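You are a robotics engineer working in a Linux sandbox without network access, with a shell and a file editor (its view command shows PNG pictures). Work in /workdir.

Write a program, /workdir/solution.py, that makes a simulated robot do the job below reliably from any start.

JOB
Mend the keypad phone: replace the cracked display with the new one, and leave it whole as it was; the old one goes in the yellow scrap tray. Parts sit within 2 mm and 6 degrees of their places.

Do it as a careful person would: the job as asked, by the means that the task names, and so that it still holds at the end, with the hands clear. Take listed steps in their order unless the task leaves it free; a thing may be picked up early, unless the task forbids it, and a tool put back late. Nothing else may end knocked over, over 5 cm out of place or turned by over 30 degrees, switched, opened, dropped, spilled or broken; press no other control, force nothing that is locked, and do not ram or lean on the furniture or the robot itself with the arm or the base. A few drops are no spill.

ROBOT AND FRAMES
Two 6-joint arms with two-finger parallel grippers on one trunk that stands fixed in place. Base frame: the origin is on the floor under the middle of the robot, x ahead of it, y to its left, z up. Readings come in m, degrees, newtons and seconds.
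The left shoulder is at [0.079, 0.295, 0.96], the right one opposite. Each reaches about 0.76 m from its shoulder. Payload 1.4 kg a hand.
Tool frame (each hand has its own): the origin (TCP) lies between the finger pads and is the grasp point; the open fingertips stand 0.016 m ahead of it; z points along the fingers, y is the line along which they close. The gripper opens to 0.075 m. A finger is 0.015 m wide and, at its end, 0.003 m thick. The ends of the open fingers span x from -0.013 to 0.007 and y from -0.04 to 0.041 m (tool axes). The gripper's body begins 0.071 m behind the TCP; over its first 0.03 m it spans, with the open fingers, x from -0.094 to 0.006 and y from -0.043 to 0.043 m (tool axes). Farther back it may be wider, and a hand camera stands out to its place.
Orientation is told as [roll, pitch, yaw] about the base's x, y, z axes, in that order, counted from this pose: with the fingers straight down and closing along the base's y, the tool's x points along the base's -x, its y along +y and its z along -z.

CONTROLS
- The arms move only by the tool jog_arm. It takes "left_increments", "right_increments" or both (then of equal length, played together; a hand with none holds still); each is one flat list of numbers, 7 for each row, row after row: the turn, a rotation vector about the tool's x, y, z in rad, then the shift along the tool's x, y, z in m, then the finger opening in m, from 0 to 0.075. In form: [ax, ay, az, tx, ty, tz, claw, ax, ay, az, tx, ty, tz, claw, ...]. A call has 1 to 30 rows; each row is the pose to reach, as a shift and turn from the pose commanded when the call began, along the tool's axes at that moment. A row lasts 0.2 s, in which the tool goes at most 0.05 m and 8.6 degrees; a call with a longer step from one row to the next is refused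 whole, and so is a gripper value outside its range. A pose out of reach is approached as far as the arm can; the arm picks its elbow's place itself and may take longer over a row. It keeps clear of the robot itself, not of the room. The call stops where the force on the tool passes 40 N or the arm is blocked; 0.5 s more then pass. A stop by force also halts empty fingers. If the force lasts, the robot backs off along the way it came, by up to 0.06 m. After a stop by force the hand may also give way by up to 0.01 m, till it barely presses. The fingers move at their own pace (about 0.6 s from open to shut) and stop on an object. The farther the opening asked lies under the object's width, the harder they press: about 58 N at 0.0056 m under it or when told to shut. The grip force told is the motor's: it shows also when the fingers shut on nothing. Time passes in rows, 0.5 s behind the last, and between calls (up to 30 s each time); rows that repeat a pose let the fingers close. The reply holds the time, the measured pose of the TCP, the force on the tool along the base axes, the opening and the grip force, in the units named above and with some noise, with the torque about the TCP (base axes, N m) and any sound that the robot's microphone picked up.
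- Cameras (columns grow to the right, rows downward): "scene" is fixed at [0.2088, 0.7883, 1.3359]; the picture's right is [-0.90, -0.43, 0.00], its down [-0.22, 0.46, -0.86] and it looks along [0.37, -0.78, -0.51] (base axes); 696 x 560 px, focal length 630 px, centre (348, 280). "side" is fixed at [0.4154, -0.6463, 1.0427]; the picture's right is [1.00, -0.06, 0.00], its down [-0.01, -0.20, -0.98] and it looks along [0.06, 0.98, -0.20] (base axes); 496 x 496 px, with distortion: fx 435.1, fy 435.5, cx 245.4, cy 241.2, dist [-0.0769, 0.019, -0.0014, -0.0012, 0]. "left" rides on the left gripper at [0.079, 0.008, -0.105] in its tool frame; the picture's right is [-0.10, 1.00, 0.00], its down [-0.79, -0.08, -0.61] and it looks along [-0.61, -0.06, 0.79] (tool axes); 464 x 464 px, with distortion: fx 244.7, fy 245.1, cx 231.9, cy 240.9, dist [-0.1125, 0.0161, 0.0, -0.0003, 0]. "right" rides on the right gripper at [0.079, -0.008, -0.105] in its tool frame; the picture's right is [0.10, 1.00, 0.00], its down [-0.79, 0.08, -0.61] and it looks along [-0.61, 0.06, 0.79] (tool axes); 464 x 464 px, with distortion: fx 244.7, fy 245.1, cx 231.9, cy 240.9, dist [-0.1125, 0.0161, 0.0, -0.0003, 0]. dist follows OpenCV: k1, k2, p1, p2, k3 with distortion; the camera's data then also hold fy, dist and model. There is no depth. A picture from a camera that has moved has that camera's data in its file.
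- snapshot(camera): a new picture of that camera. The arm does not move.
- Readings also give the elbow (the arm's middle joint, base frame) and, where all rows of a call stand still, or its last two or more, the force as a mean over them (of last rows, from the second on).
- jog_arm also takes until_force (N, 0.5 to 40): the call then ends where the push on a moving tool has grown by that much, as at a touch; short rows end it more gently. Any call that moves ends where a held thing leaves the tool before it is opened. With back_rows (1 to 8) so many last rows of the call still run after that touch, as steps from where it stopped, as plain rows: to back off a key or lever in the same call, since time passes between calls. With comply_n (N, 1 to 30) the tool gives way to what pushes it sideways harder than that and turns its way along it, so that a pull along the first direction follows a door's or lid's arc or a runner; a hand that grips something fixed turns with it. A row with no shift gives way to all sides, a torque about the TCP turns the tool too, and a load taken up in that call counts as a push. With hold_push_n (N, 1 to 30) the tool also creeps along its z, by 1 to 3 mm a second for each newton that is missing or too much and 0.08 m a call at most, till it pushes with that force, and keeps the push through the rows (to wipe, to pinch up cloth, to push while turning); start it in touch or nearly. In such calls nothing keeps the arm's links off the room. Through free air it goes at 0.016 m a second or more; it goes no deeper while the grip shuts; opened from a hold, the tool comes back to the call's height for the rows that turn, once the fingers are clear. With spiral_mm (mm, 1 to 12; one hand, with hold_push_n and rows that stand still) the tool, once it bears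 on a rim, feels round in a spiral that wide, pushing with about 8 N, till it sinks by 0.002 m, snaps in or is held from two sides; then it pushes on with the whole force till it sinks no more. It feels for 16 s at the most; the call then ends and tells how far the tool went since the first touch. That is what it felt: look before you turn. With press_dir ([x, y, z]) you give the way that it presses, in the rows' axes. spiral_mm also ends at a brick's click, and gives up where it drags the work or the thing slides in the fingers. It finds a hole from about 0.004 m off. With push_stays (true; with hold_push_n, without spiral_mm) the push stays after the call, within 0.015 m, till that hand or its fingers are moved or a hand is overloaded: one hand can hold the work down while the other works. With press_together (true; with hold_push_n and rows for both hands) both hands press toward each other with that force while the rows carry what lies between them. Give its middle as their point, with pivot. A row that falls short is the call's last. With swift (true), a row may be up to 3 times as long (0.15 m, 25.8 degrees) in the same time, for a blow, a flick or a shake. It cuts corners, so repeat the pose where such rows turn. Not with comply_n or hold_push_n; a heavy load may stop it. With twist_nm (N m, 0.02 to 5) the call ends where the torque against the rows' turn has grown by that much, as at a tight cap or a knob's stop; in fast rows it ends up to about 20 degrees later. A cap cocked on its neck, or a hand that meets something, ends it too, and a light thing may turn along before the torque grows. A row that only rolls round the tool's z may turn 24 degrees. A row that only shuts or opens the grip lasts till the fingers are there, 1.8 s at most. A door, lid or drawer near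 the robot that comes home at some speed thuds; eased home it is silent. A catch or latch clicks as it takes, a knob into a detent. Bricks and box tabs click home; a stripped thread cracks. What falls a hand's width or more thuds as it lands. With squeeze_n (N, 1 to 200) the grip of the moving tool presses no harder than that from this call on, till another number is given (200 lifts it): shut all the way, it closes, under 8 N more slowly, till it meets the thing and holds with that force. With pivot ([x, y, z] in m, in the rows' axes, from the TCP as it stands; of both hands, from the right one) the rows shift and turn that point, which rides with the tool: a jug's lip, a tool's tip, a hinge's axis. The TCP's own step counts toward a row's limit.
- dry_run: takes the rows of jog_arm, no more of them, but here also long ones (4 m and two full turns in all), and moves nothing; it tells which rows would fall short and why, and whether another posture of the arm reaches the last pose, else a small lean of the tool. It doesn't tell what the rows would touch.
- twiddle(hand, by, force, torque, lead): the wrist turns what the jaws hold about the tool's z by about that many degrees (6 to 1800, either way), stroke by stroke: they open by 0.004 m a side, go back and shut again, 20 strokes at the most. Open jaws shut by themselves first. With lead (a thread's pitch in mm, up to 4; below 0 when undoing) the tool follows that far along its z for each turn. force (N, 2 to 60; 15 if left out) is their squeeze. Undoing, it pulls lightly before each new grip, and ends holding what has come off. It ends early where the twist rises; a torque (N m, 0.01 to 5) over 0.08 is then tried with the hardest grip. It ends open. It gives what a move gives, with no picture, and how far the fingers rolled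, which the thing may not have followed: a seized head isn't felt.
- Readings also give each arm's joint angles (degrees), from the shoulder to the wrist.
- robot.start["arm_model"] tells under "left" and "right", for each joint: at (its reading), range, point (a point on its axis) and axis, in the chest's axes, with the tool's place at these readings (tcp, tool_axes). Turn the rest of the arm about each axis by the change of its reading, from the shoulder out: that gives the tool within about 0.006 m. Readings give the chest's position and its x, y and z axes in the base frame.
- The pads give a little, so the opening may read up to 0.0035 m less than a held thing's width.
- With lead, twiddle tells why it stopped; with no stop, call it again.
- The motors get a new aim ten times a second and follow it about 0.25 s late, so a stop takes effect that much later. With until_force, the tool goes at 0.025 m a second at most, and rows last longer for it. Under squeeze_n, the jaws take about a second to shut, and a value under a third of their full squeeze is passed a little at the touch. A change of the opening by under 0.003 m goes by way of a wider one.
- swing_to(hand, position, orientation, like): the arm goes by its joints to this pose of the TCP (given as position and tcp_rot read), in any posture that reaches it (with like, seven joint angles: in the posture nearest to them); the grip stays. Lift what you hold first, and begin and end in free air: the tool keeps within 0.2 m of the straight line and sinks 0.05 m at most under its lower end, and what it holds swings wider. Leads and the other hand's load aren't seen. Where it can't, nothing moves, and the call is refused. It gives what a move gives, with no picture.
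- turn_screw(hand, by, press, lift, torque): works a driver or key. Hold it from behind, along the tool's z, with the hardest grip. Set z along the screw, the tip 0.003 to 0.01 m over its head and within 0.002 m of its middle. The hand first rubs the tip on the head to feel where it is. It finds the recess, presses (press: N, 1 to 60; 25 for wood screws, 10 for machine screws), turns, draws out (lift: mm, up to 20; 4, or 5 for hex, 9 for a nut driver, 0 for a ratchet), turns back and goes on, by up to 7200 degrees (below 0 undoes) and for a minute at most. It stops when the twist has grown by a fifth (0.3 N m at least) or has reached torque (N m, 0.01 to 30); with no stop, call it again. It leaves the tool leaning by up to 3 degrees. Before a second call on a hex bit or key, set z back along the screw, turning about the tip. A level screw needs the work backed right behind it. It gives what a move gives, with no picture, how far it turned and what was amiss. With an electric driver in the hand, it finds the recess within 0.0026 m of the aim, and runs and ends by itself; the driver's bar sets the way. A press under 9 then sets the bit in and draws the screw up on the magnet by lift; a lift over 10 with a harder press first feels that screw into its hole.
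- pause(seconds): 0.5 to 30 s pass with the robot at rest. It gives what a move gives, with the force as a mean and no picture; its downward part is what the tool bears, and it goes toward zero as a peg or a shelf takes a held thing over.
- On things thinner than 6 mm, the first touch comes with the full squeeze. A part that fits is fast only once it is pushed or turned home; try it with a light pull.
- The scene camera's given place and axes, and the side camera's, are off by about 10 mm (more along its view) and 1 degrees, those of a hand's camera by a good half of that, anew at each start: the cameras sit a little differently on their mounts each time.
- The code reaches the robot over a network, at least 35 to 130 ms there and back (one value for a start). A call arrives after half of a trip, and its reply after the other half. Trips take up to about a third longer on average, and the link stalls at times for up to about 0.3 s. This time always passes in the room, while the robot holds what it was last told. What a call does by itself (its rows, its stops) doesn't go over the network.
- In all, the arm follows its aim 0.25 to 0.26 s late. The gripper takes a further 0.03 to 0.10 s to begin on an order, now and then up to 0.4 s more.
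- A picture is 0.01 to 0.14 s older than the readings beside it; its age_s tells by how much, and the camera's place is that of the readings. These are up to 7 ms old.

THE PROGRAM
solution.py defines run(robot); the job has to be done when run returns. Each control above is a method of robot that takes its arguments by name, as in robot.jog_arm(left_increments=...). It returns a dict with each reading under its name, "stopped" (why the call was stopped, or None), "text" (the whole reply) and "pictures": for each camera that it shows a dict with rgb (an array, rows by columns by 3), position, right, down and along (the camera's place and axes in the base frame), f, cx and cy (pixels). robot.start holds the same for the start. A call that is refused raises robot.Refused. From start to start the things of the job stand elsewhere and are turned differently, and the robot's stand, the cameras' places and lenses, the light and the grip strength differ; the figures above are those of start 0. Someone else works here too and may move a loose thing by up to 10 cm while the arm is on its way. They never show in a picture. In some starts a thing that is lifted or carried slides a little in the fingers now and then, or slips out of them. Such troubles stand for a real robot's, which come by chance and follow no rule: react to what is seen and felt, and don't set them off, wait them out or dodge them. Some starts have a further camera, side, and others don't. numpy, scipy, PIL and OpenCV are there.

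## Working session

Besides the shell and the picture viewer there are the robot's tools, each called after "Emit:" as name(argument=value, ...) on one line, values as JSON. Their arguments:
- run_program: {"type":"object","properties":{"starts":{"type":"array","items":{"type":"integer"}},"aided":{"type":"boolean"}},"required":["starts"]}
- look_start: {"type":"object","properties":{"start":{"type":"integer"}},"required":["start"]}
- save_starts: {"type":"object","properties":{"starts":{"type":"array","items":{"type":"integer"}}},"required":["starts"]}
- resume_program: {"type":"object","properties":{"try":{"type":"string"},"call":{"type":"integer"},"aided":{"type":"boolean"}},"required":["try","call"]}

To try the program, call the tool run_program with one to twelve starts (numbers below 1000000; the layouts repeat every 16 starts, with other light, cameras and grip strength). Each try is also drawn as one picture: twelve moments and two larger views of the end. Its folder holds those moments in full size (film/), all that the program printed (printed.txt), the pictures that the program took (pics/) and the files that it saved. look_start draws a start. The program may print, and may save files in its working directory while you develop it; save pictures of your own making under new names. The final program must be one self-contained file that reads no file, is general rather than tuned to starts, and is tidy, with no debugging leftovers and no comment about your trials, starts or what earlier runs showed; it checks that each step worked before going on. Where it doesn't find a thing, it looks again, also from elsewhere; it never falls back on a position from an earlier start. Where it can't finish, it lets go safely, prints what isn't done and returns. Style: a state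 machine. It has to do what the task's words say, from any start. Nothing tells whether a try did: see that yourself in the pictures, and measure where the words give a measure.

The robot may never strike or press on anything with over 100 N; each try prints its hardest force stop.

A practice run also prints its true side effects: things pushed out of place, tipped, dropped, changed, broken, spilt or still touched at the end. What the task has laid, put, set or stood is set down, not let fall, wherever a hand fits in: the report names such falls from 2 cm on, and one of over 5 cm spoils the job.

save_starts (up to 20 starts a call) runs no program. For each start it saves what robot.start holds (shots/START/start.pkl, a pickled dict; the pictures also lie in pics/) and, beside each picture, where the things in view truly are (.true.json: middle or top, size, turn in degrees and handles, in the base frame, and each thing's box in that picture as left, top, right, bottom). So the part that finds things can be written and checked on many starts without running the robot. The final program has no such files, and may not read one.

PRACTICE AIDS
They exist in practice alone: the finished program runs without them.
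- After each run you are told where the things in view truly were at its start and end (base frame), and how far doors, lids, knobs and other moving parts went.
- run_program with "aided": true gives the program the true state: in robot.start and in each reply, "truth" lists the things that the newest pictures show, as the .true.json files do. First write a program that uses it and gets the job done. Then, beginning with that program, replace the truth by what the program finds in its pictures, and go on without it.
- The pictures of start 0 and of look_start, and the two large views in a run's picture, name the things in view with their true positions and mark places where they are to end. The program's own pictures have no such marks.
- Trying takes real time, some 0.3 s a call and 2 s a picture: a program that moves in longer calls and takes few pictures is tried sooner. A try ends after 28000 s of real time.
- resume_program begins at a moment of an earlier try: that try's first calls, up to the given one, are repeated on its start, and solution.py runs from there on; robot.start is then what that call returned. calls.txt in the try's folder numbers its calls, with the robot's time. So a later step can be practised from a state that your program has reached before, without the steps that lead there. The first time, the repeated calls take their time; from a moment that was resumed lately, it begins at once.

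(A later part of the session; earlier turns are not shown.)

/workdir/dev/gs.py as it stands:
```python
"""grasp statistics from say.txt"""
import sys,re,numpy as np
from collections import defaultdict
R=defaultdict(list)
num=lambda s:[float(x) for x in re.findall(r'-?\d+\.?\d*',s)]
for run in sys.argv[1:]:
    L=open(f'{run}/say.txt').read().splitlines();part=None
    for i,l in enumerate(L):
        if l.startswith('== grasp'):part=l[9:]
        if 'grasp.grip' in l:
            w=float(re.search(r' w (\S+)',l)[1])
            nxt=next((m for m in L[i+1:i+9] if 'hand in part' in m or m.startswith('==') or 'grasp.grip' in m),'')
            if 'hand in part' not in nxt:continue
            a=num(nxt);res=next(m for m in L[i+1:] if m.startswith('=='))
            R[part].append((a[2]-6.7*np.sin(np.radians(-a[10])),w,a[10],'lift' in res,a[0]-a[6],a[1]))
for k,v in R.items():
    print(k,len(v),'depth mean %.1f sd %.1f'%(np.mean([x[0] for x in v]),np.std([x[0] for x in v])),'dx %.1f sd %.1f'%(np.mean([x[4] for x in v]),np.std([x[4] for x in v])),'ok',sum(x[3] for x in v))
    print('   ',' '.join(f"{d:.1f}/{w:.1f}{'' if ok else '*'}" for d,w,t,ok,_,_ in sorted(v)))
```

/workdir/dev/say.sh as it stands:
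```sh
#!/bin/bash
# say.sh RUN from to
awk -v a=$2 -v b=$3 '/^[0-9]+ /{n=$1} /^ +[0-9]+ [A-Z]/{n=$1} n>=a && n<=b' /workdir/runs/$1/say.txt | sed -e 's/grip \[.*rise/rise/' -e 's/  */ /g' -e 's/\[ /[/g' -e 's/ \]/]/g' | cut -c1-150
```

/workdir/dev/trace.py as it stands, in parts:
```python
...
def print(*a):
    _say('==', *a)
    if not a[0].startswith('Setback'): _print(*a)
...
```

```bash
cd /workdir && grep -n "== grasp new" runs/027_start10/say.txt | head -2; awk '/== plan new/{f=1} f' runs/027_start10/say.txt | sed -e 's/  */ /g' -e 's/\[ /[/g' -e 's/ \]/]/g' | cut -c1-170 | head -75
```

```text
174:== grasp new display
190:== grasp new display
== plan new display
== approach new display
80 l approach.travel t 130.1 [382.1 -23.9 43.5 -2.5 -8.1 -3.6] err [-8.1 2.9 -12.5] lag [-4.8 4.8 -9.5] F [-4.2, 4.5, 0.2] w 42.0 el 83
 81 SPARES_MAT reach 35 OK 75/75 x4 d [-27. -7.4 -6.7 0.7 -0.5 -0.1] 0.2
 81 DISPLAY reach 25 OK 117/118 x1 d [-0.8 0. -1.7 0.1 -0.1 -0.1] 0.0
 hand in part [20.3 11.6 37.5 -3.4 -7.4 0.4] grip [0. 0. 2.6 0. -4. 0.] rise -8.9 lean [-0.1 4.9 -0.]
== grasp new display
82 l grasp.creep t 134.5 [359.2 -32.1 15.1 -2.7 -8.7 -3.7] err [-2.2 1.3 -11.8] lag [-1. 0.4 -8.8] F [-2.9, 3.5, 0.7] w 42.0 el 90
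 83 SPARES_MAT reach 8 OK 71/74 x1 d [-0.3 -0.6 0.4 -0.1 0.2 0.1] 0.0
 83 DISPLAY reach 6 OK 118/118 x1 d [-0.7 -0.1 -0.2 0.2 -0.5 0.1] 0.0
 hand in part [-1.5 2. 3.2 -2.9 -8.3 0.] grip [0. 0. 2.6 0. -4. 0.] rise -9.2 lean [0.1 4.8 -0.]
84 l grasp.creep t 136.7 [359.6 -32.5 4.9 -2.5 -9.1 -3.6] err [-0.7 1.6 -11.3] lag [0.5 0.5 -8.2] F [-4.0, 3.9, 1.3] w 42.0 el 91
 85 SPARES_MAT reach 8 OK 68/71 x1 d [0.2 -0.2 -0.1 0.2 -0. -0.] 0.0
 85 DISPLAY reach 6 OK 102/102 x1 d [-0.5 0. 0.3 -0. 0.2 0.] 0.0
 hand in part [-0.7 1.4 -7.3 -3.1 -8.7 0.2] grip [0. 0. 2.6 0. -4. 0.] rise -9.1 lean [-0. 4.7 -0.]
== plan new display
== approach new display
86 l travel.move t 139.2 [354.7 -28.1 33.9 -5.6 -13. -3.2] err [-5. 4.4 -14.1] lag [-6.2 6.2 -19.9] F [0.6, -1.4, -2.1] w 42.0 el 99
87 l approach.travel t 140.4 [356.5 -30.6 45. -2.8 -9.1 -3.6] err [-3.6 3.5 -11.] lag [-2.9 2.2 -8.1] F [-2.3, 2.7, -0.2] w 42.0 el 90
 88 SPARES_MAT reach 35 OK 75/80 x1 d [0.2 1.3 0.4 0.1 -0.4 0.] 0.0
 88 DISPLAY reach 25 OK 118/118 x1 d [1.4 0.1 -0.2 0.1 0.3 0.2] 0.0
 hand in part [-4.9 2.4 33. -3.3 -8.5 -0.1] grip [0. 0. 2.6 0. -4. 0.] rise -9.5 lean [-0.4 5. -0.]
== grasp new display
89 l grasp.creep t 144.1 [359.7 -32.5 15.2 -2.5 -8.8 -3.4] err [-1.6 0.6 -11.6] lag [-0.5 -0.4 -8.5] F [-3.4, 3.4, 1.8] w 42.0 el 90
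 90 SPARES_MAT reach 8 OK 74/75 x1 d [-0.9 -0.4 0. 0.1 -0.5 0.] 0.0
 90 DISPLAY reach 6 OK 116/118 x1 d [0.7 0. -0.3 -0.2 0.4 -0.2] 0.0
 hand in part [-1.5 0.8 3.9 -2.9 -8.5 0.3] grip [0. 0. 2.6 0. -4. 0.] rise -9.4 lean [-0.8 5.2 -0.1]
91 l grasp.creep t 146.3 [359. -31.5 4.2 -2.6 -8.3 -3.5] err [-2. 1.8 -11.7] lag [-0.8 0.8 -8.6] F [-1.7, 1.4, -0.6] w 42.0 el 91
 92 SPARES_MAT reach 8 OK 69/70 x1 d [0.3 -0.5 0.1 0.4 -0.1 0.1] 0.0
 92 DISPLAY reach 6 OK 100/100 x1 d [-0.1 0.1 0.2 -0.4 0.2 -0.1] 0.0
 hand in part [-2.2 1.9 -7.8 -2.8 -8.6 0.1] grip [0. 0. 2.6 0. -4. 0.] rise -9.5 lean [-1.1 5. -0.1]
== plan new display
== approach new display
93 l travel.move t 148.7 [354.9 -28.8 36.2 -6.1 -12.6 -3.] err [-4.2 2.8 -11.8] lag [-5.5 4.5 -17.7] F [1.9, -2.6, -2.5] w 42.0 el 99
94 l approach.travel t 150.0 [357.6 -30.2 45.1 -3. -8.2 -3.6] err [-3.7 3.4 -10.9] lag [-3. 2. -8.] F [-4.0, 3.7, -0.2] w 42.0 el 89
 95 SPARES_MAT reach 35 OK 76/80 x1 d [0.7 1.2 -0.3 -0.2 0.6 -0.] 0.0
 95 DISPLAY reach 25 OK 118/118 x1 d [-0.6 -0.1 0.1 0.3 -0.5 0.3] 0.0
 hand in part [-4.5 2.1 33.3 -2.9 -8.7 -0.2] grip [0. 0. 2.6 0. -4. 0.] rise -9.3 lean [-0.5 4.7 -0.1]
== grasp new display
96 l grasp.creep t 153.4 [359. -31. 15.6 -2.6 -8.8 -3.3] err [-2.9 1.3 -11.1] lag [-1.7 0.4 -8.] F [0.6, -1.0, -0.3] w 42.0 el 91
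 97 SPARES_MAT reach 8 OK 71/73 x1 d [-0.4 -0.7 0.1 0.1 -0.5 0.1] 0.0
 97 DISPLAY reach 6 OK 118/118 x1 d [0.8 0. -0.4 -0.4 0.4 -0.4] 0.0
 hand in part [-2.8 2.3 3.9 -2.5 -8.5 0.4] grip [0. 0. 2.6 0. -4. 0.] rise -9.3 lean [-0.9 5. -0.1]
98 l grasp.creep t 155.7 [360. -32. 4.7 -2.9 -8.3 -3.4] err [-2.1 1.1 -11.1] lag [-0.9 0.1 -8.] F [-4.0, 4.3, 1.2] w 42.0 el 91
 99 SPARES_MAT reach 8 OK 69/71 x1 d [-0.9 -0.3 -0.1 -0.1 -0.1 -0.] 0.0
 99 DISPLAY reach 6 OK 107/107 x1 d [-0.1 -0.1 0.1 0.1 0.1 0.] 0.0
 hand in part [-1.3 1.1 -6.8 -2.7 -8.5 0.3] grip [0. 0. 2.6 0. -4. 0.] rise -9.2 lean [-1. 5.2 -0.1]
== plan new display
== approach new display
100 l travel.move t 158.0 [354.6 -27.7 35.1 -5.8 -12.2 -2.9] err [-5.4 4.3 -12.9] lag [-6.6 6.1 -18.8] F [0.5, -0.2, -1.7] w 42.0 el 99
101 l approach.travel t 159.4 [356.7 -29.9 45. -3.2 -8.2 -3.6] err [-4.6 3.3 -11.] lag [-3.9 2. -8.] F [0.4, -1.0, -0.3] w 42.0 el 90
 102 SPARES_MAT reach 35 OK 75/80 x1 d [1. 0.7 0.5 -0.1 0.7 -0.1] 0.0
 102 DISPLAY reach 25 OK 118/118 x1 d [-0.7 0. 0.1 0.2 -0.5 0.2] 0.0
 hand in part [-5.6 2.6 32.8 -3.2 -8.7 -0.1] grip [0. 0. 2.6 0. -4. 0.] rise -9.8 lean [-0.4 4.7 -0.]
== grasp new display
103 l grasp.creep t 163.2 [359.8 -30.9 14.8 -2.9 -8.8 -3.3] err [-2.2 1.8 -11.8] lag [-1. 0.8 -8.7] F [-5.2, 4.9, 0.7] w 42.0 el 91
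 104 SPARES_MAT reach 8 OK 70/74 x1 d [0.2 -0.9 -0.9 -0.1 0.4 -0.1] 0.0
 104 DISPLAY reach 6 OK 118/118 x1 d [-0.8 -0.1 0.1 0. -0.5 -0.1] 0.0
 hand in part [-1.9 2.1 3.5 -2.9 -8.4 0.4] grip [0. 0. 2.6 0. -4. 0.] rise -8.9 lean [-0.1 4.5 -0.]
105 l grasp.creep t 165.4 [360.2 -32.4 4.6 -2.8 -9.4 -3.5] err [-1.2 1.2 -11.5] lag [0. 0.1 -8.4] F [-2.2, 1.5, 0.7] w 42.0 el 91
 106 SPARES_MAT reach 8 OK 66/69 x1 d [-0.3 -0.5 0.5 -0.1 -0.2 0.] 0.0
 106 DISPLAY reach 6 OK 101/102 x1 d [-0.5 -0.1 0.4 0. 0.2 0.1] 0.0
 hand in part [-0.8 1.4 -7.9 -2.8 -8.7 0.1] grip [0. 0. 2.6 0. -4. 0.] rise -9.3 lean [-0.2 4.6 -0.]
== plan new display
== approach new display
107 l travel.move t 167.7 [355.3 -29.4 35.8 -5.6 -13.5 -3.2] err [-4.8 3. -12.2] lag [-6. 4.8 -18.1] F [1.3, -0.6, -1.6] w 42.0 el 99
108 l approach.travel t 169.0 [355.2 -29.3 43.3 -2.6 -9. -3.8] err [-5.6 4.5 -12.7] lag [-4.8 3.2 -9.8] F [-5.2, 3.9, 0.2] w 42.0 el 90
 109 SPARES_MAT reach 35 OK 75/80 x1 d [0.1 1.3 0. 0.1 -0.2 0.1] 0.0
 109 DISPLAY reach 25 OK 118/118 x1 d [1.1 0.1 -0.3 0.1 0.4 0.1] 0.0
 hand in part [-6.8 3.3 31.4 -2.9 -8.6 -0.2] grip [0. 0. 2.6 0. -4. 0.] rise -9.4 lean [-0.3 4.7 -0.]
== grasp new display
110 l grasp.creep t 172.5 [359.1 -31.3 15. -2.4 -8.6 -3.3] err [-2.7 1.4 -11.7] lag [-1.5 0.5 -8.7] F [-2.0, 2.7, 0.7] w 42.0 el 90
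 111 SPARES_MAT reach 8 OK 72/74 x2 d [-1.1 -0.7 0.1 0.2 -0.7 0.] 0.1
 111 DISPLAY reach 6 OK 118/118 x1 d [0.9 0.1 -0.3 -0.3 0.4 -0.1] 0.0
 hand in part [-2.4 2. 3.5 -2.6 -8.2 0.2] grip [0. 0. 2.6 0. -4. 0.] rise -9.5 lean [-1. 5. -0.1]
```

```bash
cd /workdir && dev/say.sh 027_start10 68 80; sed -n 20,28p runs/027_start8/calls.txt | cut -c1-260; ls runs/027_start8
```

```text
 68 DISPLAY reach 15 OK 77/79 x1 d [-0.3 0.1 0.5 0.1 -0.5 0.1] 0.0
 held [2.6 -0.1 2.4 0.1 -4.5 -0.1]
 68 TRAY reach 35 OK 72/80 x7 d [20.5 -13.2 4.2 -0.5 -0.2 1.9] 0.2
69 l carry.travel t 109.2 [541.6 -41.6 49.2 -0.1 -24.6 -35.4] err [1.1 0.1 1.2] lag [-1.1 -0.4 4.5] F [-8.6, 6.0, 0.1] w 33.0 el 52
 70 DISPLAY reach 15 OK 74/79 x1 d [-0.1 0. 0.1 0.2 -0. 0.] 0.0
 held [2.7 -0.1 2.3 -0.1 -4.5 -0.1]
 70 TRAY reach 35 OK 72/81 x1 d [0.1 2.9 2.3 -0.2 0.1 0.2] 0.0
== set_down cracked display
71 l set_down.creep t 113.5 [539.8 -38.2 25.6 0.1 -24.3 -35.4] err [-0.7 -0.6 -1.6] lag [0.8 -1.3 5.8] F [1.2, -1.8, 1.2] w 33.0 el 55
 72 DISPLAY reach 15 OK 79/79 x1 d [0. -0. -0.1 -0. 0.2 0.1] 0.0
 held [2.6 -0.1 2.3 -0.1 -4.7 -0.2]
 72 TRAY reach 8 OK 69/79 x1 d [-0.2 0.7 0.6 -0.1 0.5 -0.2] 0.0
73 l set_down.creep t 116.0 [540.6 -36.8 15.7 0.2 -24.6 -35.4] err [-0.4 0.3 0.4] lag [1.7 -0.8 7.7] F [-1.6, 1.8, 0.0] w 33.0 el 56
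74 l touch_down.press t 118.2 [539. -36.4 12.3 0. -24.1 -35.4] lag [19. -14.1 26.1] F [3.4, -2.2, 4.5] w 33.0 el 56
75 l touch_down.press t 119.0 [538.1 -35.9 11. 0. -23.9 -35.4] lag [19.6 -13.9 27.8] F [-4.9, 3.1, 4.2] w 33.0 el 56
76 l let_go.grip t 120.6 [539.5 -37. 13.9 0.1 -24.3 -35.4] lag [21. -15. 30.8] F [1.0, -0.5, 0.1] w 39.0 el 56
77 l relax.press t 123.7 [538.5 -36. 12.5 0. -29.7 -35.5] lag [-3. 2.4 -4.5] F [3.7, -2.2, -1.9] w 39.0 el 69
78 l let_go.move t 126.1 [534.5 -32.1 47.3 0.2 -34.9 -35.5] err [-5.5 0.9 -0.7] lag [-5.6 5. -8.] F [1.2, -1.6, -1.1] w 39.0 el 80
== inspect cracked display
 79 TRAY reach 35 OK 86/88 x1 d [-1.7 2.5 4.4 -0.2 0.2 0.1] 0.0
 79 DISPLAY reach 20 OK 84/118 x7 d [-1.6 -0. -3.8 -0.5 3.7 -0.7] 0.2
 hand in part [9.3 -0.6 38.1 0.8 -19.3 -0.1] rise -15.2 lean [0.8 5. 0.1]
== advance cracked display
== plan new display
== approach new display
80 l approach.travel t 130.1 [382.1 -23.9 43.5 -2.5 -8.1 -3.6] err [-8.1 2.9 -12.5] lag [-4.8 4.8 -9.5] F [-4.2, 4.5, 0.2] w 42.0 el 83
20 35.3 s jog_arm
21 35.4 s snapshot
22 37.9 s jog_arm
23 39.5 s jog_arm
24 40.9 s jog_arm
25 42.9 s jog_arm
26 45.2 s jog_arm
27 45.3 s snapshot
28 50.0 s jog_arm
calls.txt
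film
film.png
log.pkl
pics
printed.txt
say.txt
solution.py
```

```bash
cd /workdir && for r in runs/027*; do echo $r; grep -E "touch_down|let_go|relax.press" $r/say.txt | grep -v grasp | awk '/touch_down/{f=3} f>0{print; f--} ' | sed -e 's/  */ /g' -e 's/\[ /[/g' -e 's/ \]/]/g' | cut -c1-150; done | head -90
```

```text
runs/027_start10
25 l touch_down.press t 44.1 [500.6 441.5 14. 0.2 -0.6 -23.6] lag [7.9 3.9 13.] F [2.3, -0.1, 4.2] w 47.0 el 70
26 l touch_down.press t 44.9 [500.4 441.8 13.8 0.1 -0.7 -23.5] lag [8.4 5. 15.3] F [2.1, 0.5, 4.4] w 47.0 el 70
27 l let_go.grip t 46.5 [500.3 442. 15.3 0.1 -0.5 -23.6] lag [8.2 5.2 16.8] F [-1.1, 0.0, 0.5] w 66.3 el 70
28 l relax.press t 48.3 [498.2 441.3 13.1 -0.2 -0.2 -23.5] lag [-2.9 -1.2 -3.8] F [-1.0, -0.4, -1.5] w 66.3 el 70
49 l touch_down.press t 80.0 [485.3 363.2 11.3 -0.2 -0.8 -22.9] lag [5. 2. 8.5] F [2.8, 0.8, 2.6] w 39.0 el 82
50 l touch_down.press t 81.0 [485.2 363.6 10.9 -0.3 -0.8 -22.8] lag [8.1 3.2 12.9] F [3.3, 0.3, 4.2] w 39.0 el 82
51 l let_go.grip t 82.2 [480.5 362.6 6.2 -0.8 -0.1 -22.8] lag [3.4 2.2 8.2] F [-1.1, 0.8, 2.1] w 53.0 el 83
52 l relax.press t 83.4 [479.4 363.5 7.3 -0.8 0.1 -22.7] lag [-1.9 0.6 -0.2] F [-2.4, -0.5, -1.1] w 53.0 el 83
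74 l touch_down.press t 118.2 [539. -36.4 12.3 0. -24.1 -35.4] lag [19. -14.1 26.1] F [3.4, -2.2, 4.5] w 33.0 el 56
75 l touch_down.press t 119.0 [538.1 -35.9 11. 0. -23.9 -35.4] lag [19.6 -13.9 27.8] F [-4.9, 3.1, 4.2] w 33.0 el 56
76 l let_go.grip t 120.6 [539.5 -37. 13.9 0.1 -24.3 -35.4] lag [21. -15. 30.8] F [1.0, -0.5, 0.1] w 39.0 el 56
77 l relax.press t 123.7 [538.5 -36. 12.5 0. -29.7 -35.5] lag [-3. 2.4 -4.5] F [3.7, -2.2, -1.9] w 39.0 el 69
runs/027_start4
23 l touch_down.press t 42.9 [466.3 357.6 15.3 0.3 -19.4 -22.2] lag [18.4 3. 13.2] F [-0.1, 0.2, 5.1] w 46.9 el 113
24 l touch_down.press t 43.7 [466. 358. 15.1 0.3 -19.4 -22.3] lag [19.1 2.5 14.5] F [-1.7, 0.0, 4.5] w 46.9 el 113
25 l let_go.grip t 44.9 [455.6 355.9 7. -1. -17.1 -21.7] lag [8.7 0.4 6.5] F [-0.2, 0.0, 0.4] w 66.0 el 113
26 l relax.press t 46.5 [456.3 356.4 7.7 -1. -17.3 -21.6] lag [-1. 0.3 -0.7] F [-3.6, -1.1, 0.9] w 66.0 el 113
46 l touch_down.press t 80.8 [451.6 275.2 13.7 0. -12.2 -21.7] lag [13.8 -1. 9.2] F [3.0, -0.2, 3.5] w 39.1 el 111
47 l touch_down.press t 81.6 [451.5 275.1 13.4 -0. -12.1 -21.8] lag [15.6 -1.3 11.9] F [3.0, 0.7, 4.9] w 39.1 el 111
48 l let_go.grip t 82.8 [445.3 275.3 10.3 -0.3 -11.2 -21.7] lag [9.4 -1.2 8.7] F [-0.3, 0.7, 1.7] w 53.3 el 112
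49 l relax.press t 84.2 [445.2 275.4 9.5 -0.3 -11.2 -21.7] lag [-1.6 0.2 -2.] F [1.7, 0.4, -1.3] w 53.3 el 112
72 l touch_down.press t 123.3 [512.7 -123.6 14. -0.2 -31.5 -42.7] lag [17.5 -18.1 33.5] F [-5.7, 5.9, 4.1] w 32.9 el 55
73 l touch_down.press t 124.3 [512.8 -124. 14.2 -0.2 -31.7 -42.7] lag [21.3 -20.6 36.3] F [4.1, -2.9, 6.7] w 32.9 el 56
74 l let_go.grip t 125.5 [508.8 -119.8 9.3 -0.3 -30.3 -42.5] lag [17.3 -16.4 31.4] F [0.5, 0.5, 4.1] w 39.2 el 56
75 l relax.press t 128.5 [510.2 -121.1 11.5 -0.2 -30.9 -42.6] lag [-0.6 0.5 -1.5] F [-3.5, 3.5, 0.6] w 38.8 el 56
runs/027_start5
24 l touch_down.press t 43.4 [568.1 441.4 16.6 0.2 -20. -18.] lag [18.2 4.7 21.1] F [0.7, -0.3, 3.3] w 47.3 el 67
25 l let_go.grip t 44.5 [561.2 439.7 9.4 -0.9 -18.5 -17.6] lag [11.2 3. 14.] F [-1.6, -0.9, 2.6] w 66.1 el 67
26 l relax.press t 46.3 [561.8 439.6 10.4 -0.7 -18.8 -17.6] lag [-1.1 -0.5 -1.2] F [-2.3, 0.2, 1.3] w 66.1 el 67
47 l touch_down.press t 81.0 [568.2 364. 15. 0.1 -12.5 -17.5] lag [14.4 2.2 18.2] F [2.5, 0.0, 3.1] w 38.9 el 61
48 l let_go.grip t 82.0 [559.9 362.4 4.1 -0.8 -10.7 -17.3] lag [6.1 0.6 7.3] F [0.5, 0.3, 1.3] w 53.2 el 61
49 l relax.press t 83.3 [560. 363.4 5.2 -0.9 -10.8 -17.3] lag [-1.2 0.8 -0.8] F [-4.1, -0.8, 0.9] w 53.2 el 61
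69 l touch_down.press t 135.4 [487.6 -29. -0.5 -0.3 -19.5 -54.4] lag [13.9 -10.7 18.6] F [3.5, -0.9, 4.2] w 33.2 el 59
70 l touch_down.press t 136.2 [487.5 -28.7 -0.9 -0.2 -19.6 -54.4] lag [15.1 -11.7 21.8] F [-1.0, 0.5, 4.3] w 33.2 el 60
71 l let_go.grip t 137.4 [488.3 -27.8 -0.9 -0.5 -19.8 -54.3] lag [15.9 -10.7 21.7] F [-0.6, 1.1, 4.9] w 39.2 el 60
72 l relax.press t 139.8 [489.8 -28.9 1.3 -0.4 -20.2 -54.4] lag [-0. -0. -0.1] F [6.2, -3.6, -1.2] w 38.9 el 60
93 l touch_down.press t 185.9 [479.5 -51.7 0.8 -1.1 -19.8 -53.7] lag [14.2 -14.5 21.5] F [4.0, -3.1, 6.4] w 32.9 el 60
94 l touch_down.press t 186.7 [479.3 -51.9 0.7 -1.2 -19.8 -53.8] lag [15.3 -13.9 23.2] F [3.3, -2.6, 5.5] w 32.9 el 60
95 l let_go.grip t 188.2 [477.5 -52.1 0.5 -1.2 -19.6 -53.9] lag [13.4 -14.2 23.] F [-1.8, 1.4, 4.6] w 38.7 el 60
96 l relax.press t 190.6 [478.3 -53.4 2.8 -1.2 -19.8 -53.9] lag [-0.7 0.1 -0.1] F [4.1, -3.2, -1.0] w 38.7 el 59
120 r touch_down.press t 232.4 [582.5 -132.3 11. 0.2 -19.1 18.] lag [16. 4.3 19.1] F [2.1, 0.4, 3.0] w 32.9 el 59
121 r touch_down.press t 233.3 [582.6 -132.7 10.2 0.2 -19.1 18.] lag [19.6 5.8 22.7] F [-1.5, -0.5, 4.6] w 32.9 el 59
122 r let_go.grip t 235.0 [577.5 -133.8 6. 0.5 -18. 17.9] lag [14.5 4.7 18.5] F [1.5, 0.4, 3.8] w 38.7 el 59
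123 r relax.press t 237.2 [579.1 -133.6 7.8 0.4 -18.4 17.9] lag [-0.3 -0.4 -0.6] F [-6.4, -1.7, -0.1] w 38.7 el 60
runs/027_start6
21 l touch_down.press t 39.1 [379.5 491.6 12. 0.1 -1.8 22.4] lag [2.9 2.8 8.9] F [0.0, -0.6, 3.3] w 47.5 el 94
22 l let_go.grip t 40.2 [379.5 491.6 9.9 0.1 -1.9 22.4] lag [2.9 2.8 6.8] F [0.0, -0.1, 1.2] w 66.2 el 94
23 l relax.press t 41.5 [380. 491.4 10.8 0.1 -1.7 22.4] lag [0.2 -0.5 -0.1] F [1.1, 1.0, -0.5] w 66.2 el 94
56 l touch_down.press t 88.9 [420.8 428.6 13.5 -0.3 -0.6 23.2] lag [3.1 1.1 9.7] F [0.2, -0.1, 4.2] w 39.2 el 89
57 l let_go.grip t 90.5 [420.3 428.6 14.6 -0.3 -0.4 23.2] lag [2.6 1.2 10.8] F [-2.2, -0.4, 1.5] w 52.9 el 89
58 l relax.press t 91.9 [418.8 428.5 14.1 -0.3 -0.2 23.3] lag [-1.8 -0.2 -1.6] F [-2.3, 0.5, -0.4] w 52.9 el 89
77 l touch_down.press t 121.1 [509.6 79.9 8.5 0.7 -15.6 -26.2] lag [11.1 -5.2 14.7] F [1.1, -0.9, 4.1] w 33.0 el 65
78 l touch_down.press t 122.1 [509.6 80.2 8.4 0.7 -15.4 -26.2] lag [13.1 -5.8 18.] F [2.3, -1.1, 3.7] w 33.0 el 64
79 l let_go.grip t 123.8 [508.1 80.1 5.4 0.4 -15.1 -26.2] lag [11.6 -5.9 15.] F [2.0, -1.2, 3.5] w 39.0 el 64
80 l relax.press t 125.5 [507.5 79.9 6.5 0.4 -15.2 -26.2] lag [-1.8 0.4 -0.7] F [-2.2, 0.6, 0.3] w 39.1 el 65
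runs/027_start7
24 l touch_down.press t 41.1 [357.7 448.8 18.3 -0.5 -2.5 10.8] lag [5.1 3.2 7.6] F [-0.5, 0.0, 4.7] w 46.9 el 113
25 l let_go.grip t 42.7 [357.9 449. 19.1 -0.5 -2.5 10.8] lag [5.3 3.4 8.4] F [-0.4, 0.6, 0.2] w 65.9 el 113
26 l relax.press t 43.9 [357.1 448.8 18.6 -0.5 -2.4 10.8] lag [-1.4 -0.5 -1.3] F [0.3, 1.0, -0.6] w 65.9 el 113
47 l touch_down.press t 75.6 [389.7 373.7 15.2 -0.4 -0.5 10.8] lag [4.4 1.1 7.1] F [-0.5, 0.6, 2.8] w 39.2 el 109
48 l let_go.grip t 76.8 [389.2 374. 14.2 -0.4 -0.4 10.9] lag [4. 1.4 6.1] F [0.6, -1.2, 2.1] w 53.1 el 109
49 l relax.press t 77.9 [388.1 373.9 14.1 -0.3 -0.2 10.9] lag [-1.6 -0.3 -0.9] F [-0.7, 0.4, 0.2] w 53.1 el 109
69 l touch_down.press t 110.6 [511.7 -26. 10.7 0.2 -19.9 -35.7] lag [15. -10.7 21.3] F [4.7, -3.0, 4.1] w 32.9 el 56
70 l touch_down.press t 111.4 [511.5 -26.2 10.4 0.1 -20. -35.7] lag [16.8 -12.4 24.1] F [5.9, -3.9, 5.4] w 32.9 el 56
71 l let_go.grip t 112.5 [508.3 -24.5 6.4 0.2 -19. -35.7] lag [13.5 -10.6 20.1] F [0.6, -1.1, 3.8] w 39.2 el 56
72 l relax.press t 114.7 [509. -24.5 9.2 0.2 -19.2 -35.7] lag [-0.9 1.1 0.3] F [-3.0, 1.8, 0.7] w 39.2 el 56
runs/027_start8
23 l touch_down.press t 39.5 [467.4 549.7 13.2 -0.2 -8. -12.8] lag [10.6 8.2 15.5] F [-2.0, -1.5, 4.7] w 47.1 el 74
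24 l let_go.grip t 40.9 [468.1 549.6 14.8 -0.1 -8. -12.9] lag [11.3 8. 17.1] F [-2.7, -0.9, 1.6] w 66.2 el 74
25 l relax.press t 42.9 [465.7 547.7 8.7 1.3 -9.1 -13.3] lag [-3.5 -2.7 -7.8] F [1.9, 1.4, -1.2] w 66.2 el 79
```

```bash
cd /workdir && cat > solution.py <<'E'
import numpy as np
def show(t,r,full=False):
    print(t,r['time_s'],np.round(np.array(r['left_position'])*1000,1),r['left_tcp_rot'],r['left_wrist_force'],r['left_width'],r['stopped'])
    if full: print('\n'.join(l for l in r['text'].splitlines() if not l.startswith(('right_','left_','chest'))))
def run(robot):
    show('start',robot.start)
    r=robot.jog_arm(left_increments=[0,0,0,0,0,0,.039]*2); show('open',r,True)
    r=robot.jog_arm(left_increments=[0,0,0,0,0,0,.039]*2); show('null',r,True)
    r=robot.swing_to(hand='left',position=r['left_position'],orientation=r['left_tcp_rot'],like=r['left_joint angles']); show('swing',r,True)
    r=robot.jog_arm(left_increments=[0,0,0,0,0,-.01,.039,0,0,0,0,0,-.02,.039,0,0,0,0,0,-.03,.039]); show('up',r,True)
E
echo
```

```text
(no output)
```

Emit:
resume_program(try="027_start10", call=75)

```text
start 10: the program ran to its end; ended at 120 s after 4 calls; force stops 2, the hardest at 40 N; side effects: none; picture: runs/028_start10/film.png
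truly, at the start (base frame, m): rubber keypad middle [0.468, 0.15, 0.78], turned -90.0 degrees; new display middle [0.366, -0.017, 0.756], turned -95.0 degrees; red front cover middle [0.49, 0.15, 0.777], turned -90.0 degrees; cracked display middle [0.516, 0.15, 0.777], turned -90.0 degrees; yellow scrap tray top [0.548, -0.028, 0.744], turned -89.0 degrees; green spares mat middle [0.366, -0.017, 0.747], turned -95.0 degrees; green ribbed mat middle [0.467, 0.365, 0.749], turned -114.0 degrees; yellow scrap tray middle [0.548, -0.028, 0.754], turned -89.0 degrees
truly, at the end (base frame, m): rubber keypad middle [0.468, 0.154, 0.781], turned -96.0 degrees; new display middle [0.366, -0.017, 0.756], turned -95.0 degrees; steel display frame middle [0.49, 0.151, 0.778], turned -92.0 degrees; red front cover middle [0.498, 0.436, 0.755], turned -114.0 degrees; cracked display middle [0.516, 0.15, 0.777], turned -90.0 degrees; yellow scrap tray top [0.548, -0.028, 0.744], turned -89.0 degrees; yellow scrap tray middle [0.548, -0.028, 0.754], turned -89.0 degrees; green spares mat middle [0.366, -0.017, 0.747], turned -95.0 degrees; keypad phone leaflet middle [0.784, 0.126, 0.873], turned -80.0 degrees; green ribbed mat middle [0.467, 0.365, 0.749], turned -114.0 degrees
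start 115.1 [504.4  60.9 761. ] [-5.1, -7.9, -9.9] [7.7, -1.9, 1.8] 0.0212 None
open 117.0 [507.3  58.  762.6] [-5.7, -8.7, -9.6] [3.0, -2.3, 1.0] 0.0393 None
time_s: 117.0
left hand out of reach, approached as far as the arm can: row 1 (row 1: the arm can't take that pose from this posture; short by 0.0 m and 5.0 degrees)
left joints allow a turn about the tool's z of: [140.0, -100.0]
stops so far: 2, the hardest at 40 N
null 118.0 [507.2  58.  762.6] [-5.7, -8.7, -9.6] [4.5, -2.2, 0.1] 0.0393 None
time_s: 118.0
left joints allow a turn about the tool's z of: [140.0, -100.0]
stops so far: 2, the hardest at 40 N
swing 118.8 [506.8  57.3 762.5] [-5.9, -8.7, -9.6] [-0.8, 0.8, 0.5] 0.0394 None
time_s: 118.8
stops so far: 2, the hardest at 40 N
up 120.0 [501.1  61.2 783.7] [-5.6, -8.0, -9.7] [5.5, -2.1, -1.3] 0.0394 None
time_s: 120.0
left joints allow a turn about the tool's z of: [140.0, -100.0]
stops so far: 2, the hardest at 40 N
```

```bash
cd /workdir && for r in runs/027_start{4,5,6,7}; do echo $r; grep -E "push_home.press|let_go|relax.press" $r/say.txt | grep -v grasp | awk '/push_home/{f=3} f>0{print; f--} ' | sed -e 's/  */ /g' -e 's/\[ /[/g' -e 's/ \]/]/g' | cut -c1-150; done | head -60; python3 dev/gs.py runs/027*
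```

```text
runs/027_start4
127 l push_home.press t 219.6 [514.8 35.9 39.1 -0.9 -19.7 2.5] lag [21. -13.4 23.3] F [0.2, 0.9, 3.6] w 32.7 el 74
128 l let_go.grip t 220.6 [512.8 37.2 36.9 -0.5 -19.3 2.5] lag [18.9 -12.1 21.] F [1.7, -1.2, 4.6] w 39.2 el 74
129 l relax.press t 223.0 [513.2 37.3 38.5 -0.5 -19.5 2.5] lag [-1.4 1.1 -0.7] F [-5.4, 4.0, 1.0] w 38.8 el 74
152 l push_home.press t 258.1 [510.3 36.2 39.9 -0.2 -12. 2.] lag [14.9 -10. 22.2] F [3.5, -1.2, 3.8] w 39.0 el 60
153 l push_home.press t 261.5 [510. 35.8 36.6 -0.3 -11.9 2.] lag [24.6 -16.3 33.1] F [1.4, -1.3, 6.5] w 39.0 el 60
154 l push_home.press t 262.9 [510.8 35.8 37.4 -0.2 -12.1 2.1] lag [17.1 -10.5 25.5] F [0.5, 1.1, 5.6] w 39.0 el 60
155 l let_go.grip t 264.1 [503.1 38.2 25.8 0.3 -10.5 2.1] lag [9.4 -8.1 13.8] F [-1.5, 0.3, 1.7] w 53.2 el 62
156 l relax.press t 265.9 [503. 38.2 25.4 0.2 -10.5 2.2] lag [-1.3 0.8 -2.4] F [-2.7, 2.5, -0.3] w 53.2 el 62
177 l push_home.press t 301.0 [490.5 35.1 35.2 -0.5 -8. 3.] lag [13. -9.7 20.3] F [-1.1, 0.1, 5.3] w 47.4 el 61
178 l let_go.grip t 302.2 [477.8 43.3 18.7 1.6 -5.2 3.] lag [0.3 -1.5 3.9] F [-2.8, 1.8, -0.1] w 66.2 el 62
179 l relax.press t 303.2 [477.9 42.9 20.6 1.5 -5.2 2.9] lag [-0.8 0.3 0.1] F [-2.4, 1.8, -0.4] w 66.2 el 62
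runs/027_start5
182 l push_home.press t 320.0 [513.9 99.1 37. -1.7 -12.2 -3.] lag [13.2 -7.4 19.7] F [-1.9, 1.6, 5.9] w 33.0 el 65
183 l let_go.grip t 321.7 [514.2 99.6 36.8 -1.3 -12.1 -3.2] lag [13.5 -6.9 19.5] F [3.1, -0.9, 7.1] w 38.9 el 64
184 l relax.press t 323.7 [514.6 99.2 38.4 -1.4 -12.2 -3.2] lag [-0.7 0.1 -0.2] F [-0.1, 0.7, 0.0] w 38.9 el 64
208 l push_home.press t 362.2 [507.7 99.5 36.6 0.4 -12.4 -3.2] lag [13.7 -6. 20.2] F [-1.7, -0.5, 5.5] w 39.4 el 66
209 l let_go.grip t 363.3 [507.1 102.9 36.8 1.1 -12.3 -3.3] lag [13. -2.6 20.3] F [-0.4, 0.7, 5.9] w 53.3 el 66
210 l relax.press t 365.5 [508.1 103.4 38.5 1.1 -12.4 -3.2] lag [-0.2 1. -0.1] F [7.6, -3.7, -0.3] w 53.3 el 66
261 l push_home.press t 443.5 [487.8 98.9 35.2 1.6 -16. -4.1] lag [15.5 -6.7 18.7] F [-1.5, 2.1, 4.2] w 46.9 el 80
262 l push_home.press t 446.7 [487.6 98.9 34.7 1.4 -15.9 -4.] lag [24.4 -10.7 29.] F [0.2, 0.5, 7.8] w 46.9 el 80
263 l push_home.press t 448.0 [488.3 99.2 35.3 1.3 -16. -3.9] lag [16.9 -6.8 20.6] F [0.2, 0.2, 5.3] w 46.9 el 80
264 l let_go.grip t 449.2 [481.4 103.3 26.8 2.2 -14.5 -4.2] lag [10. -2.7 12.1] F [0.4, 0.5, 2.0] w 66.3 el 80
265 l relax.press t 450.8 [480.7 105.4 24.8 2.4 -14.3 -4.1] lag [-1.9 2.6 -3.6] F [2.7, -1.9, -0.5] w 66.3 el 80
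runs/027_start6
99 l push_home.press t 155.0 [464.4 200.3 36.4 0.4 1.1 0.6] lag [2.7 -0.8 12.1] F [0.7, 0.1, 4.8] w 33.0 el 71
100 l let_go.grip t 157.2 [463.9 199.7 37. 0.3 1.2 0.6] lag [2.3 -1.4 12.7] F [0.0, 0.0, -0.6] w 40.5 el 71
101 l relax.press t 158.6 [463.3 199.8 36.5 0.4 1.4 0.6] lag [-0.8 0.2 -1.8] F [-0.7, -0.4, -1.0] w 39.5 el 71
121 l push_home.press t 189.5 [457.4 199.9 37.7 0.6 -0.4 0.5] lag [3.1 -1.4 13.4] F [-2.9, 1.0, 4.5] w 39.1 el 76
122 l let_go.grip t 191.1 [457.5 199.6 38.3 0.6 -0.5 0.5] lag [3.1 -1.7 14.] F [0.9, -0.5, 1.0] w 53.3 el 76
123 l relax.press t 192.5 [454.9 199.8 36.6 0.7 0. 0.4] lag [-2.8 0.3 -3.] F [-1.6, 0.8, -0.9] w 53.3 el 77
144 l push_home.press t 225.3 [435.8 199.6 36.9 1. 0.4 -0.] lag [2.8 -1.2 12.7] F [-0.5, -0.1, 6.4] w 47.3 el 84
145 l let_go.grip t 226.9 [435.5 199.7 37.5 1. 0.5 -0.] lag [2.4 -1.1 13.3] F [0.0, 0.4, -0.1] w 66.3 el 84
146 l relax.press t 228.3 [432.4 200.6 35.8 1.1 0.9 -0.] lag [-3.3 0.9 -2.9] F [-1.0, 0.7, -0.5] w 66.3 el 84
runs/027_start7
108 l push_home.press t 164.3 [465.8 145.2 36.1 0.4 0. -1.8] lag [4.5 -3.3 12.3] F [-1.2, 0.1, 4.6] w 33.0 el 72
109 l let_go.grip t 166.4 [466. 145.2 37. 0.4 0. -1.7] lag [4.7 -3.4 13.2] F [0.3, 0.2, 0.9] w 40.3 el 72
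110 l relax.press t 167.8 [464.4 145.7 37.2 0.5 0.3 -1.7] lag [-2. 0.8 -1.2] F [-3.9, 1.5, 0.1] w 39.2 el 72
136 l push_home.press t 207.4 [456.3 145.1 37.4 -0.2 2.5 -2.2] lag [3.5 -3.5 13.9] F [-2.0, 0.6, 3.6] w 38.9 el 72
137 l let_go.grip t 208.6 [454.1 146.7 30.8 -0.1 3. -2.1] lag [1.4 -1.9 7.3] F [-0.4, -0.3, 1.5] w 52.9 el 72
138 l relax.press t 209.7 [453.3 145.8 31.6 -0.1 3.1 -2.2] lag [-1.1 -0.6 -0.5] F [0.3, 0.0, -0.1] w 52.9 el 72
167 l push_home.press t 254.4 [438.3 145.5 39.6 -0.4 -0.3 -2.2] lag [5.1 -4.2 13.2] F [1.1, -0.1, 4.9] w 46.9 el 84
168 l let_go.grip t 255.9 [438.3 145.2 40.6 -0.5 -0.3 -2.2] lag [5.1 -4.5 14.2] F [0.4, 1.2, 0.5] w 66.0 el 84
169 l relax.press t 257.5 [433.8 146.5 36.5 -0.1 0.6 -2.3] lag [-5. 1.6 -5.4] F [1.1, 0.0, -1.5] w 66.0 el 84
cover 12 depth mean 2.7 sd 1.8 dx -0.5 sd 1.5 ok 10
    -1.2/47.3* 0.5/47.1* 1.1/46.9 2.0/47.3 2.3/47.4 3.3/47.3 3.5/47.1 3.8/47.3 3.8/47.5 4.2/47.2 4.6/46.9 5.0/47.0
display frame 9 depth mean 2.5 sd 0.9 dx 0.5 sd 1.1 ok 9
    0.7/39.4 1.5/39.0 2.2/39.1 2.3/38.9 2.6/39.1 2.8/38.9 3.2/39.2 3.5/39.2 3.6/39.0
cracked display 7 depth mean 1.8 sd 0.6 dx 0.7 sd 1.3 ok 7
    0.9/33.2 1.1/32.9 1.6/32.9 2.1/32.9 2.2/33.0 2.4/32.9 2.4/33.0
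new display 10 depth mean 0.6 sd 1.5 dx -0.8 sd 0.9 ok 4
    -1.8/32.8* -0.7/32.9* -0.3/32.9* -0.3/33.1* -0.1/33.1* 1.0/33.0 1.1/33.0 1.2/32.9 2.5/32.7 3.8/32.7*
```

```bash
cd /workdir && for r in 027_start4 027_start5; do echo $r; awk '/== plan new/{f=1} /== lift new/{f=0} f' runs/$r/say.txt | grep -E "grasp|relax|hand in" | sed -e 's/grip \[.*//' -e 's/  */ /g' -e 's/\[ /[/g' -e 's/ \]/]/g' | cut -c1-140; done
```

```text
027_start4
 hand in part [43.4 -43.3 41.3 -0. -1.6 2.2] 
 hand in part [0.3 23.2 47.8 -0.2 -15.2 -1.5] 
== grasp new display
86 l grasp.creep t 164.2 [399.9 -129.8 30.4 -0.2 -15.6 1.9] err [-0.8 0.4 2.1] lag [0.3 -1.1 6.1] F [-2.0, 3.1, 0.0] w 42.1 el 50
 hand in part [-0.1 1.6 18.7 -0.2 -15.7 -0.2] 
88 l grasp.creep t 166.9 [398.8 -131.2 16.6 0. -16.6 2.1] err [-1. 0.4 -0.9] lag [0.3 -1.3 6.1] F [0.2, -1.0, 0.2] w 42.1 el 51
 hand in part [-0.9 0.9 4.9 0.1 -15.6 -0.1] 
90 l grasp.nudge t 168.1 [399.8 -130. 16.2 0.4 -16.6 2.1] lag [1.3 -0.2 6.6] F [-4.1, 5.1, 0.8] w 42.1 el 51
91 l relax.press t 169.3 [399.8 -130.7 17.8 0.4 -16.6 2.1] lag [-1.1 0.7 -0.8] F [-2.7, 2.5, -0.8] w 42.1 el 51
92 l grasp.grip t 170.7 [400.4 -131.9 18.7 0.1 -16.8 2.1] lag [-0.5 -0.5 0.2] F [0.6, -0.7, 0.8] w 32.7 el 50
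 hand in part [-0.1 0.1 5.6 -0.2 -15.7 0.2] 
94 l grasp.grip t 172.2 [400.6 -131.6 18. -0.1 -16.8 2.2] lag [-0.3 -0.2 -0.] F [0.2, -0.1, -0.4] w 41.7 el 50
 hand in part [0.1 0.6 41. 0.1 -20.1 0.3] 
== grasp new display
98 l grasp.creep t 179.1 [399.1 -132.7 29.5 -0.1 -21.1 2.] err [-0.7 -0.4 1.] lag [0.6 -2. 8.] F [1.3, -0.4, 0.5] w 41.7 el 57
 hand in part [-1.2 -1.5 18.7 -0.1 -20.4 0.2] 
100 l grasp.creep t 181.7 [399.6 -132.3 20.9 -0.3 -21.2 2.1] err [-0.5 -1.2 2.9] lag [0.8 -3. 9.8] F [0.3, 0.2, 0.8] w 41.7 el 58
 hand in part [-1.2 -1.2 9.4 -0.4 -20. 0.2] 
102 l grasp.nudge t 183.1 [399.1 -131.4 13.9 -0.3 -20.9 2.1] lag [0.3 -2.1 7.7] F [-1.0, 1.3, 0.8] w 41.7 el 59
103 l relax.press t 184.3 [399.1 -132.7 14.7 -0.5 -21.1 2.] lag [-1.2 0.3 -1.6] F [2.4, -4.3, -0.6] w 41.7 el 59
104 l grasp.grip t 185.7 [399.9 -133.1 15.1 -0.6 -21.2 2.1] lag [-0.4 -0.2 -1.3] F [2.0, -2.6, 0.2] w 32.9 el 59
 hand in part [-2. 0.1 2. -0.3 -20.1 -0.3] 
106 l grasp.grip t 186.9 [399.4 -131.9 13.8 -0.3 -20.7 2.] lag [-0.9 1. -1.8] F [-0.4, 0.3, -0.6] w 42.0 el 59
 hand in part [-1.2 -0.7 46.5 -0.2 -20.2 -0.] 
== grasp new display
110 l grasp.creep t 193.8 [401.3 -133.7 30.8 -0.4 -21.2 2.5] err [-0.3 -1.3 2.4] lag [0.9 -2.9 9.4] F [-0.1, 0.0, 1.4] w 42.0 el 56
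 hand in part [-0.1 -1.5 19.2 -0.4 -20.3 0.4] 
112 l grasp.creep t 196.4 [400.6 -133.3 18.9 -0.5 -20.9 2.5] err [-0.7 -1.1 0.8] lag [0.6 -2.8 7.8] F [-0.1, 1.0, 1.1] w 42.0 el 57
 hand in part [-1.2 -0.8 7.1 -0.5 -19.8 0.] 
114 l grasp.nudge t 197.6 [400.1 -134.3 16.6 -0.7 -20.4 2.4] lag [0. -3.8 8.3] F [-2.2, 3.3, 1.7] w 42.0 el 58
115 l relax.press t 199.2 [400.6 -135.3 16.8 -0.9 -20.6 2.4] lag [-0.7 0.5 -2.4] F [-2.3, 2.4, 0.1] w 42.0 el 58
116 l grasp.grip t 200.8 [400.5 -135.6 18.1 -1. -20.7 2.5] lag [-0.8 0.2 -1.1] F [1.4, -0.7, -0.2] w 32.7 el 58
 hand in part [-0.8 0.1 4.8 -0.9 -20.4 -0.1] 
027_start5
 hand in part [5. 15.5 46. -1.3 -9.1 1.3] 
== grasp new display
130 l grasp.creep t 255.1 [384.7 -60.4 28. 1.1 -8. 5.2] err [-0.8 1.9 0.8] lag [0.3 0.5 4.2] F [-3.9, 3.9, 0.3] w 41.9 el 60
 hand in part [-2. 2.9 15.5 0.5 -8.1 0.1] 
132 l grasp.creep t 257.5 [387.8 -63.9 17.7 0.4 -7.8 5.2] err [1.3 -1.1 1.1] lag [0.2 0.2 4.7] F [-2.6, 3.5, 1.0] w 41.9 el 59
 hand in part [-0.5 -1.4 6.2 0.1 -8. 0.1] 
134 l grasp.nudge t 258.5 [389.5 -65.6 16.7 0. -8. 5.3] lag [1.9 -1.5 7.1] F [-0.5, 2.3, 1.4] w 41.9 el 60
135 l grasp.nudge t 259.5 [388.8 -65.1 12.2 0.2 -7.8 5.3] lag [1.2 -1. 5.] F [-1.5, 1.7, 1.5] w 41.9 el 60
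136 l relax.press t 260.5 [388.8 -65.3 11.9 0.1 -7.9 5.3] lag [-0.6 0.7 -2.1] F [-1.0, -0.4, -0.1] w 41.9 el 60
137 l grasp.grip t 261.8 [388.4 -64.8 13.5 0.3 -7.8 5.3] lag [-1. 1.2 -0.5] F [-1.5, 1.2, 0.6] w 32.9 el 60
 hand in part [0.1 0. 0.2 -0. -8. -0.3] 
139 l grasp.grip t 262.9 [388.9 -66. 12.1 -0. -7.9 5.4] lag [-0.5 -0. -1.5] F [0.0, 0.0, -0.4] w 42.1 el 60
 hand in part [-0.6 1.1 43.3 -0.1 -12.1 0.6] 
== grasp new display
143 l grasp.creep t 269.3 [387.1 -64.8 28.5 0.2 -12.2 5.6] err [-0.2 0.3 1.] lag [1.3 -1.4 7.4] F [-0.6, 1.7, 0.7] w 42.1 el 64
 hand in part [-1.1 0.1 17.5 -0.1 -12.4 0.2] 
145 l grasp.creep t 271.8 [389.1 -65.6 19.8 0.3 -11.8 5.7] err [1.4 -1.3 3.] lag [0.3 0.1 6.3] F [-5.0, 4.1, 1.8] w 42.1 el 64
 hand in part [-0.6 -1.3 7.9 0.1 -12.2 0.2] 
147 l grasp.nudge t 273.1 [390.3 -67.6 15. -0.3 -12.2 5.7] lag [1.5 -1.8 6.] F [0.5, -1.2, 1.2] w 42.1 el 64
148 l relax.press t 274.3 [388.9 -67.6 14.5 -0.1 -12.2 5.6] lag [-2.2 0.9 -2.3] F [2.8, -2.3, -0.2] w 42.1 el 65
149 l grasp.grip t 275.8 [389. -66.5 13.1 -0.1 -12.2 5.6] lag [-2.1 2. -3.7] F [2.6, -1.7, 1.3] w 32.8 el 65
 hand in part [0.2 -0.2 -0.4 -1.3 -12.5 2.] 
151 l grasp.grip t 277.1 [389.3 -66.2 12.4 -0.2 -12.2 5.8] lag [-1.8 2.3 -3.8] F [1.8, -1.0, -0.1] w 42.1 el 65
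 hand in part [1.6 1. 48.9 0.4 -12.2 -1.9] 
== grasp new display
155 l grasp.creep t 283.8 [387.8 -67.7 28.3 0.6 -12.1 5.8] err [0.4 -0.7 0.9] lag [2. -2.3 7.3] F [0.3, -0.9, 1.0] w 42.1 el 62
 hand in part [-1.7 -1.4 16.6 0.3 -12. 0.] 
157 l grasp.creep t 286.1 [386.2 -66.3 17.1 0.6 -11.5 5.6] err [-1.9 0.2 0.5] lag [-0.3 -1.8 6.9] F [-0.3, 2.1, 0.9] w 42.1 el 63
 hand in part [-3. -0.2 5.7 0.4 -11.8 -0.1] 
159 l grasp.nudge t 287.1 [386.3 -66. 13.7 0.7 -11.4 5.6] lag [-0.2 -1.6 5.4] F [-2.7, 1.8, 1.1] w 42.1 el 63
160 l relax.press t 288.1 [386.3 -67.5 14.3 0.5 -11.6 5.6] lag [-0.7 -0.5 -1.1] F [3.5, -3.1, 0.1] w 42.1 el 63
161 l grasp.grip t 289.5 [386.3 -67.3 14. 0.6 -11.5 5.6] lag [-0.7 -0.3 -1.5] F [0.1, 0.2, 0.3] w 33.1 el 63
 hand in part [-2.4 0.1 1.3 0.4 -11.7 -0.3] 
163 l grasp.grip t 290.7 [386.2 -67.3 13.5 0.5 -11.3 5.5] lag [-0.8 -0.3 -1.5] F [0.5, -0.7, -0.2] w 41.9 el 63
 hand in part [-2.9 0.6 42.4 0.4 -11.6 0.4] 
== grasp new display
167 l grasp.creep t 297.5 [387.9 -66.4 28. 0.6 -12. 5.3] err [-1.6 -0.3 0.9] lag [-0. -2. 7.3] F [-2.4, 2.0, 1.0] w 41.9 el 63
 hand in part [-1.8 -0.2 16.9 0.3 -12.1 0.1] 
169 l grasp.creep t 300.1 [389.2 -66.5 16.9 0.2 -11.9 5.2] err [0.2 -0.8 0.2] lag [1.9 -2.5 6.6] F [1.6, -3.0, 0.8] w 41.9 el 64
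 hand in part [-0.7 -1.1 5.6 0. -12.1 0.1] 
171 l grasp.nudge t 301.2 [388.5 -66.5 15.2 0.4 -11.8 5.1] lag [1.2 -2.5 7.] F [0.5, -0.1, 2.1] w 41.9 el 64
172 l relax.press t 302.5 [387.8 -67.6 16.2 0.5 -11.8 5.] lag [-1.5 -0.2 -0.8] F [3.4, -3.3, -0.2] w 41.9 el 64
173 l grasp.grip t 304.0 [388.6 -67. 15.9 0.5 -11.7 5.] lag [-0.7 0.5 -1.1] F [-2.1, 2.2, 0.5] w 32.9 el 64
 hand in part [-1.2 0. 2.6 -0.5 -12. 0.6] 
```

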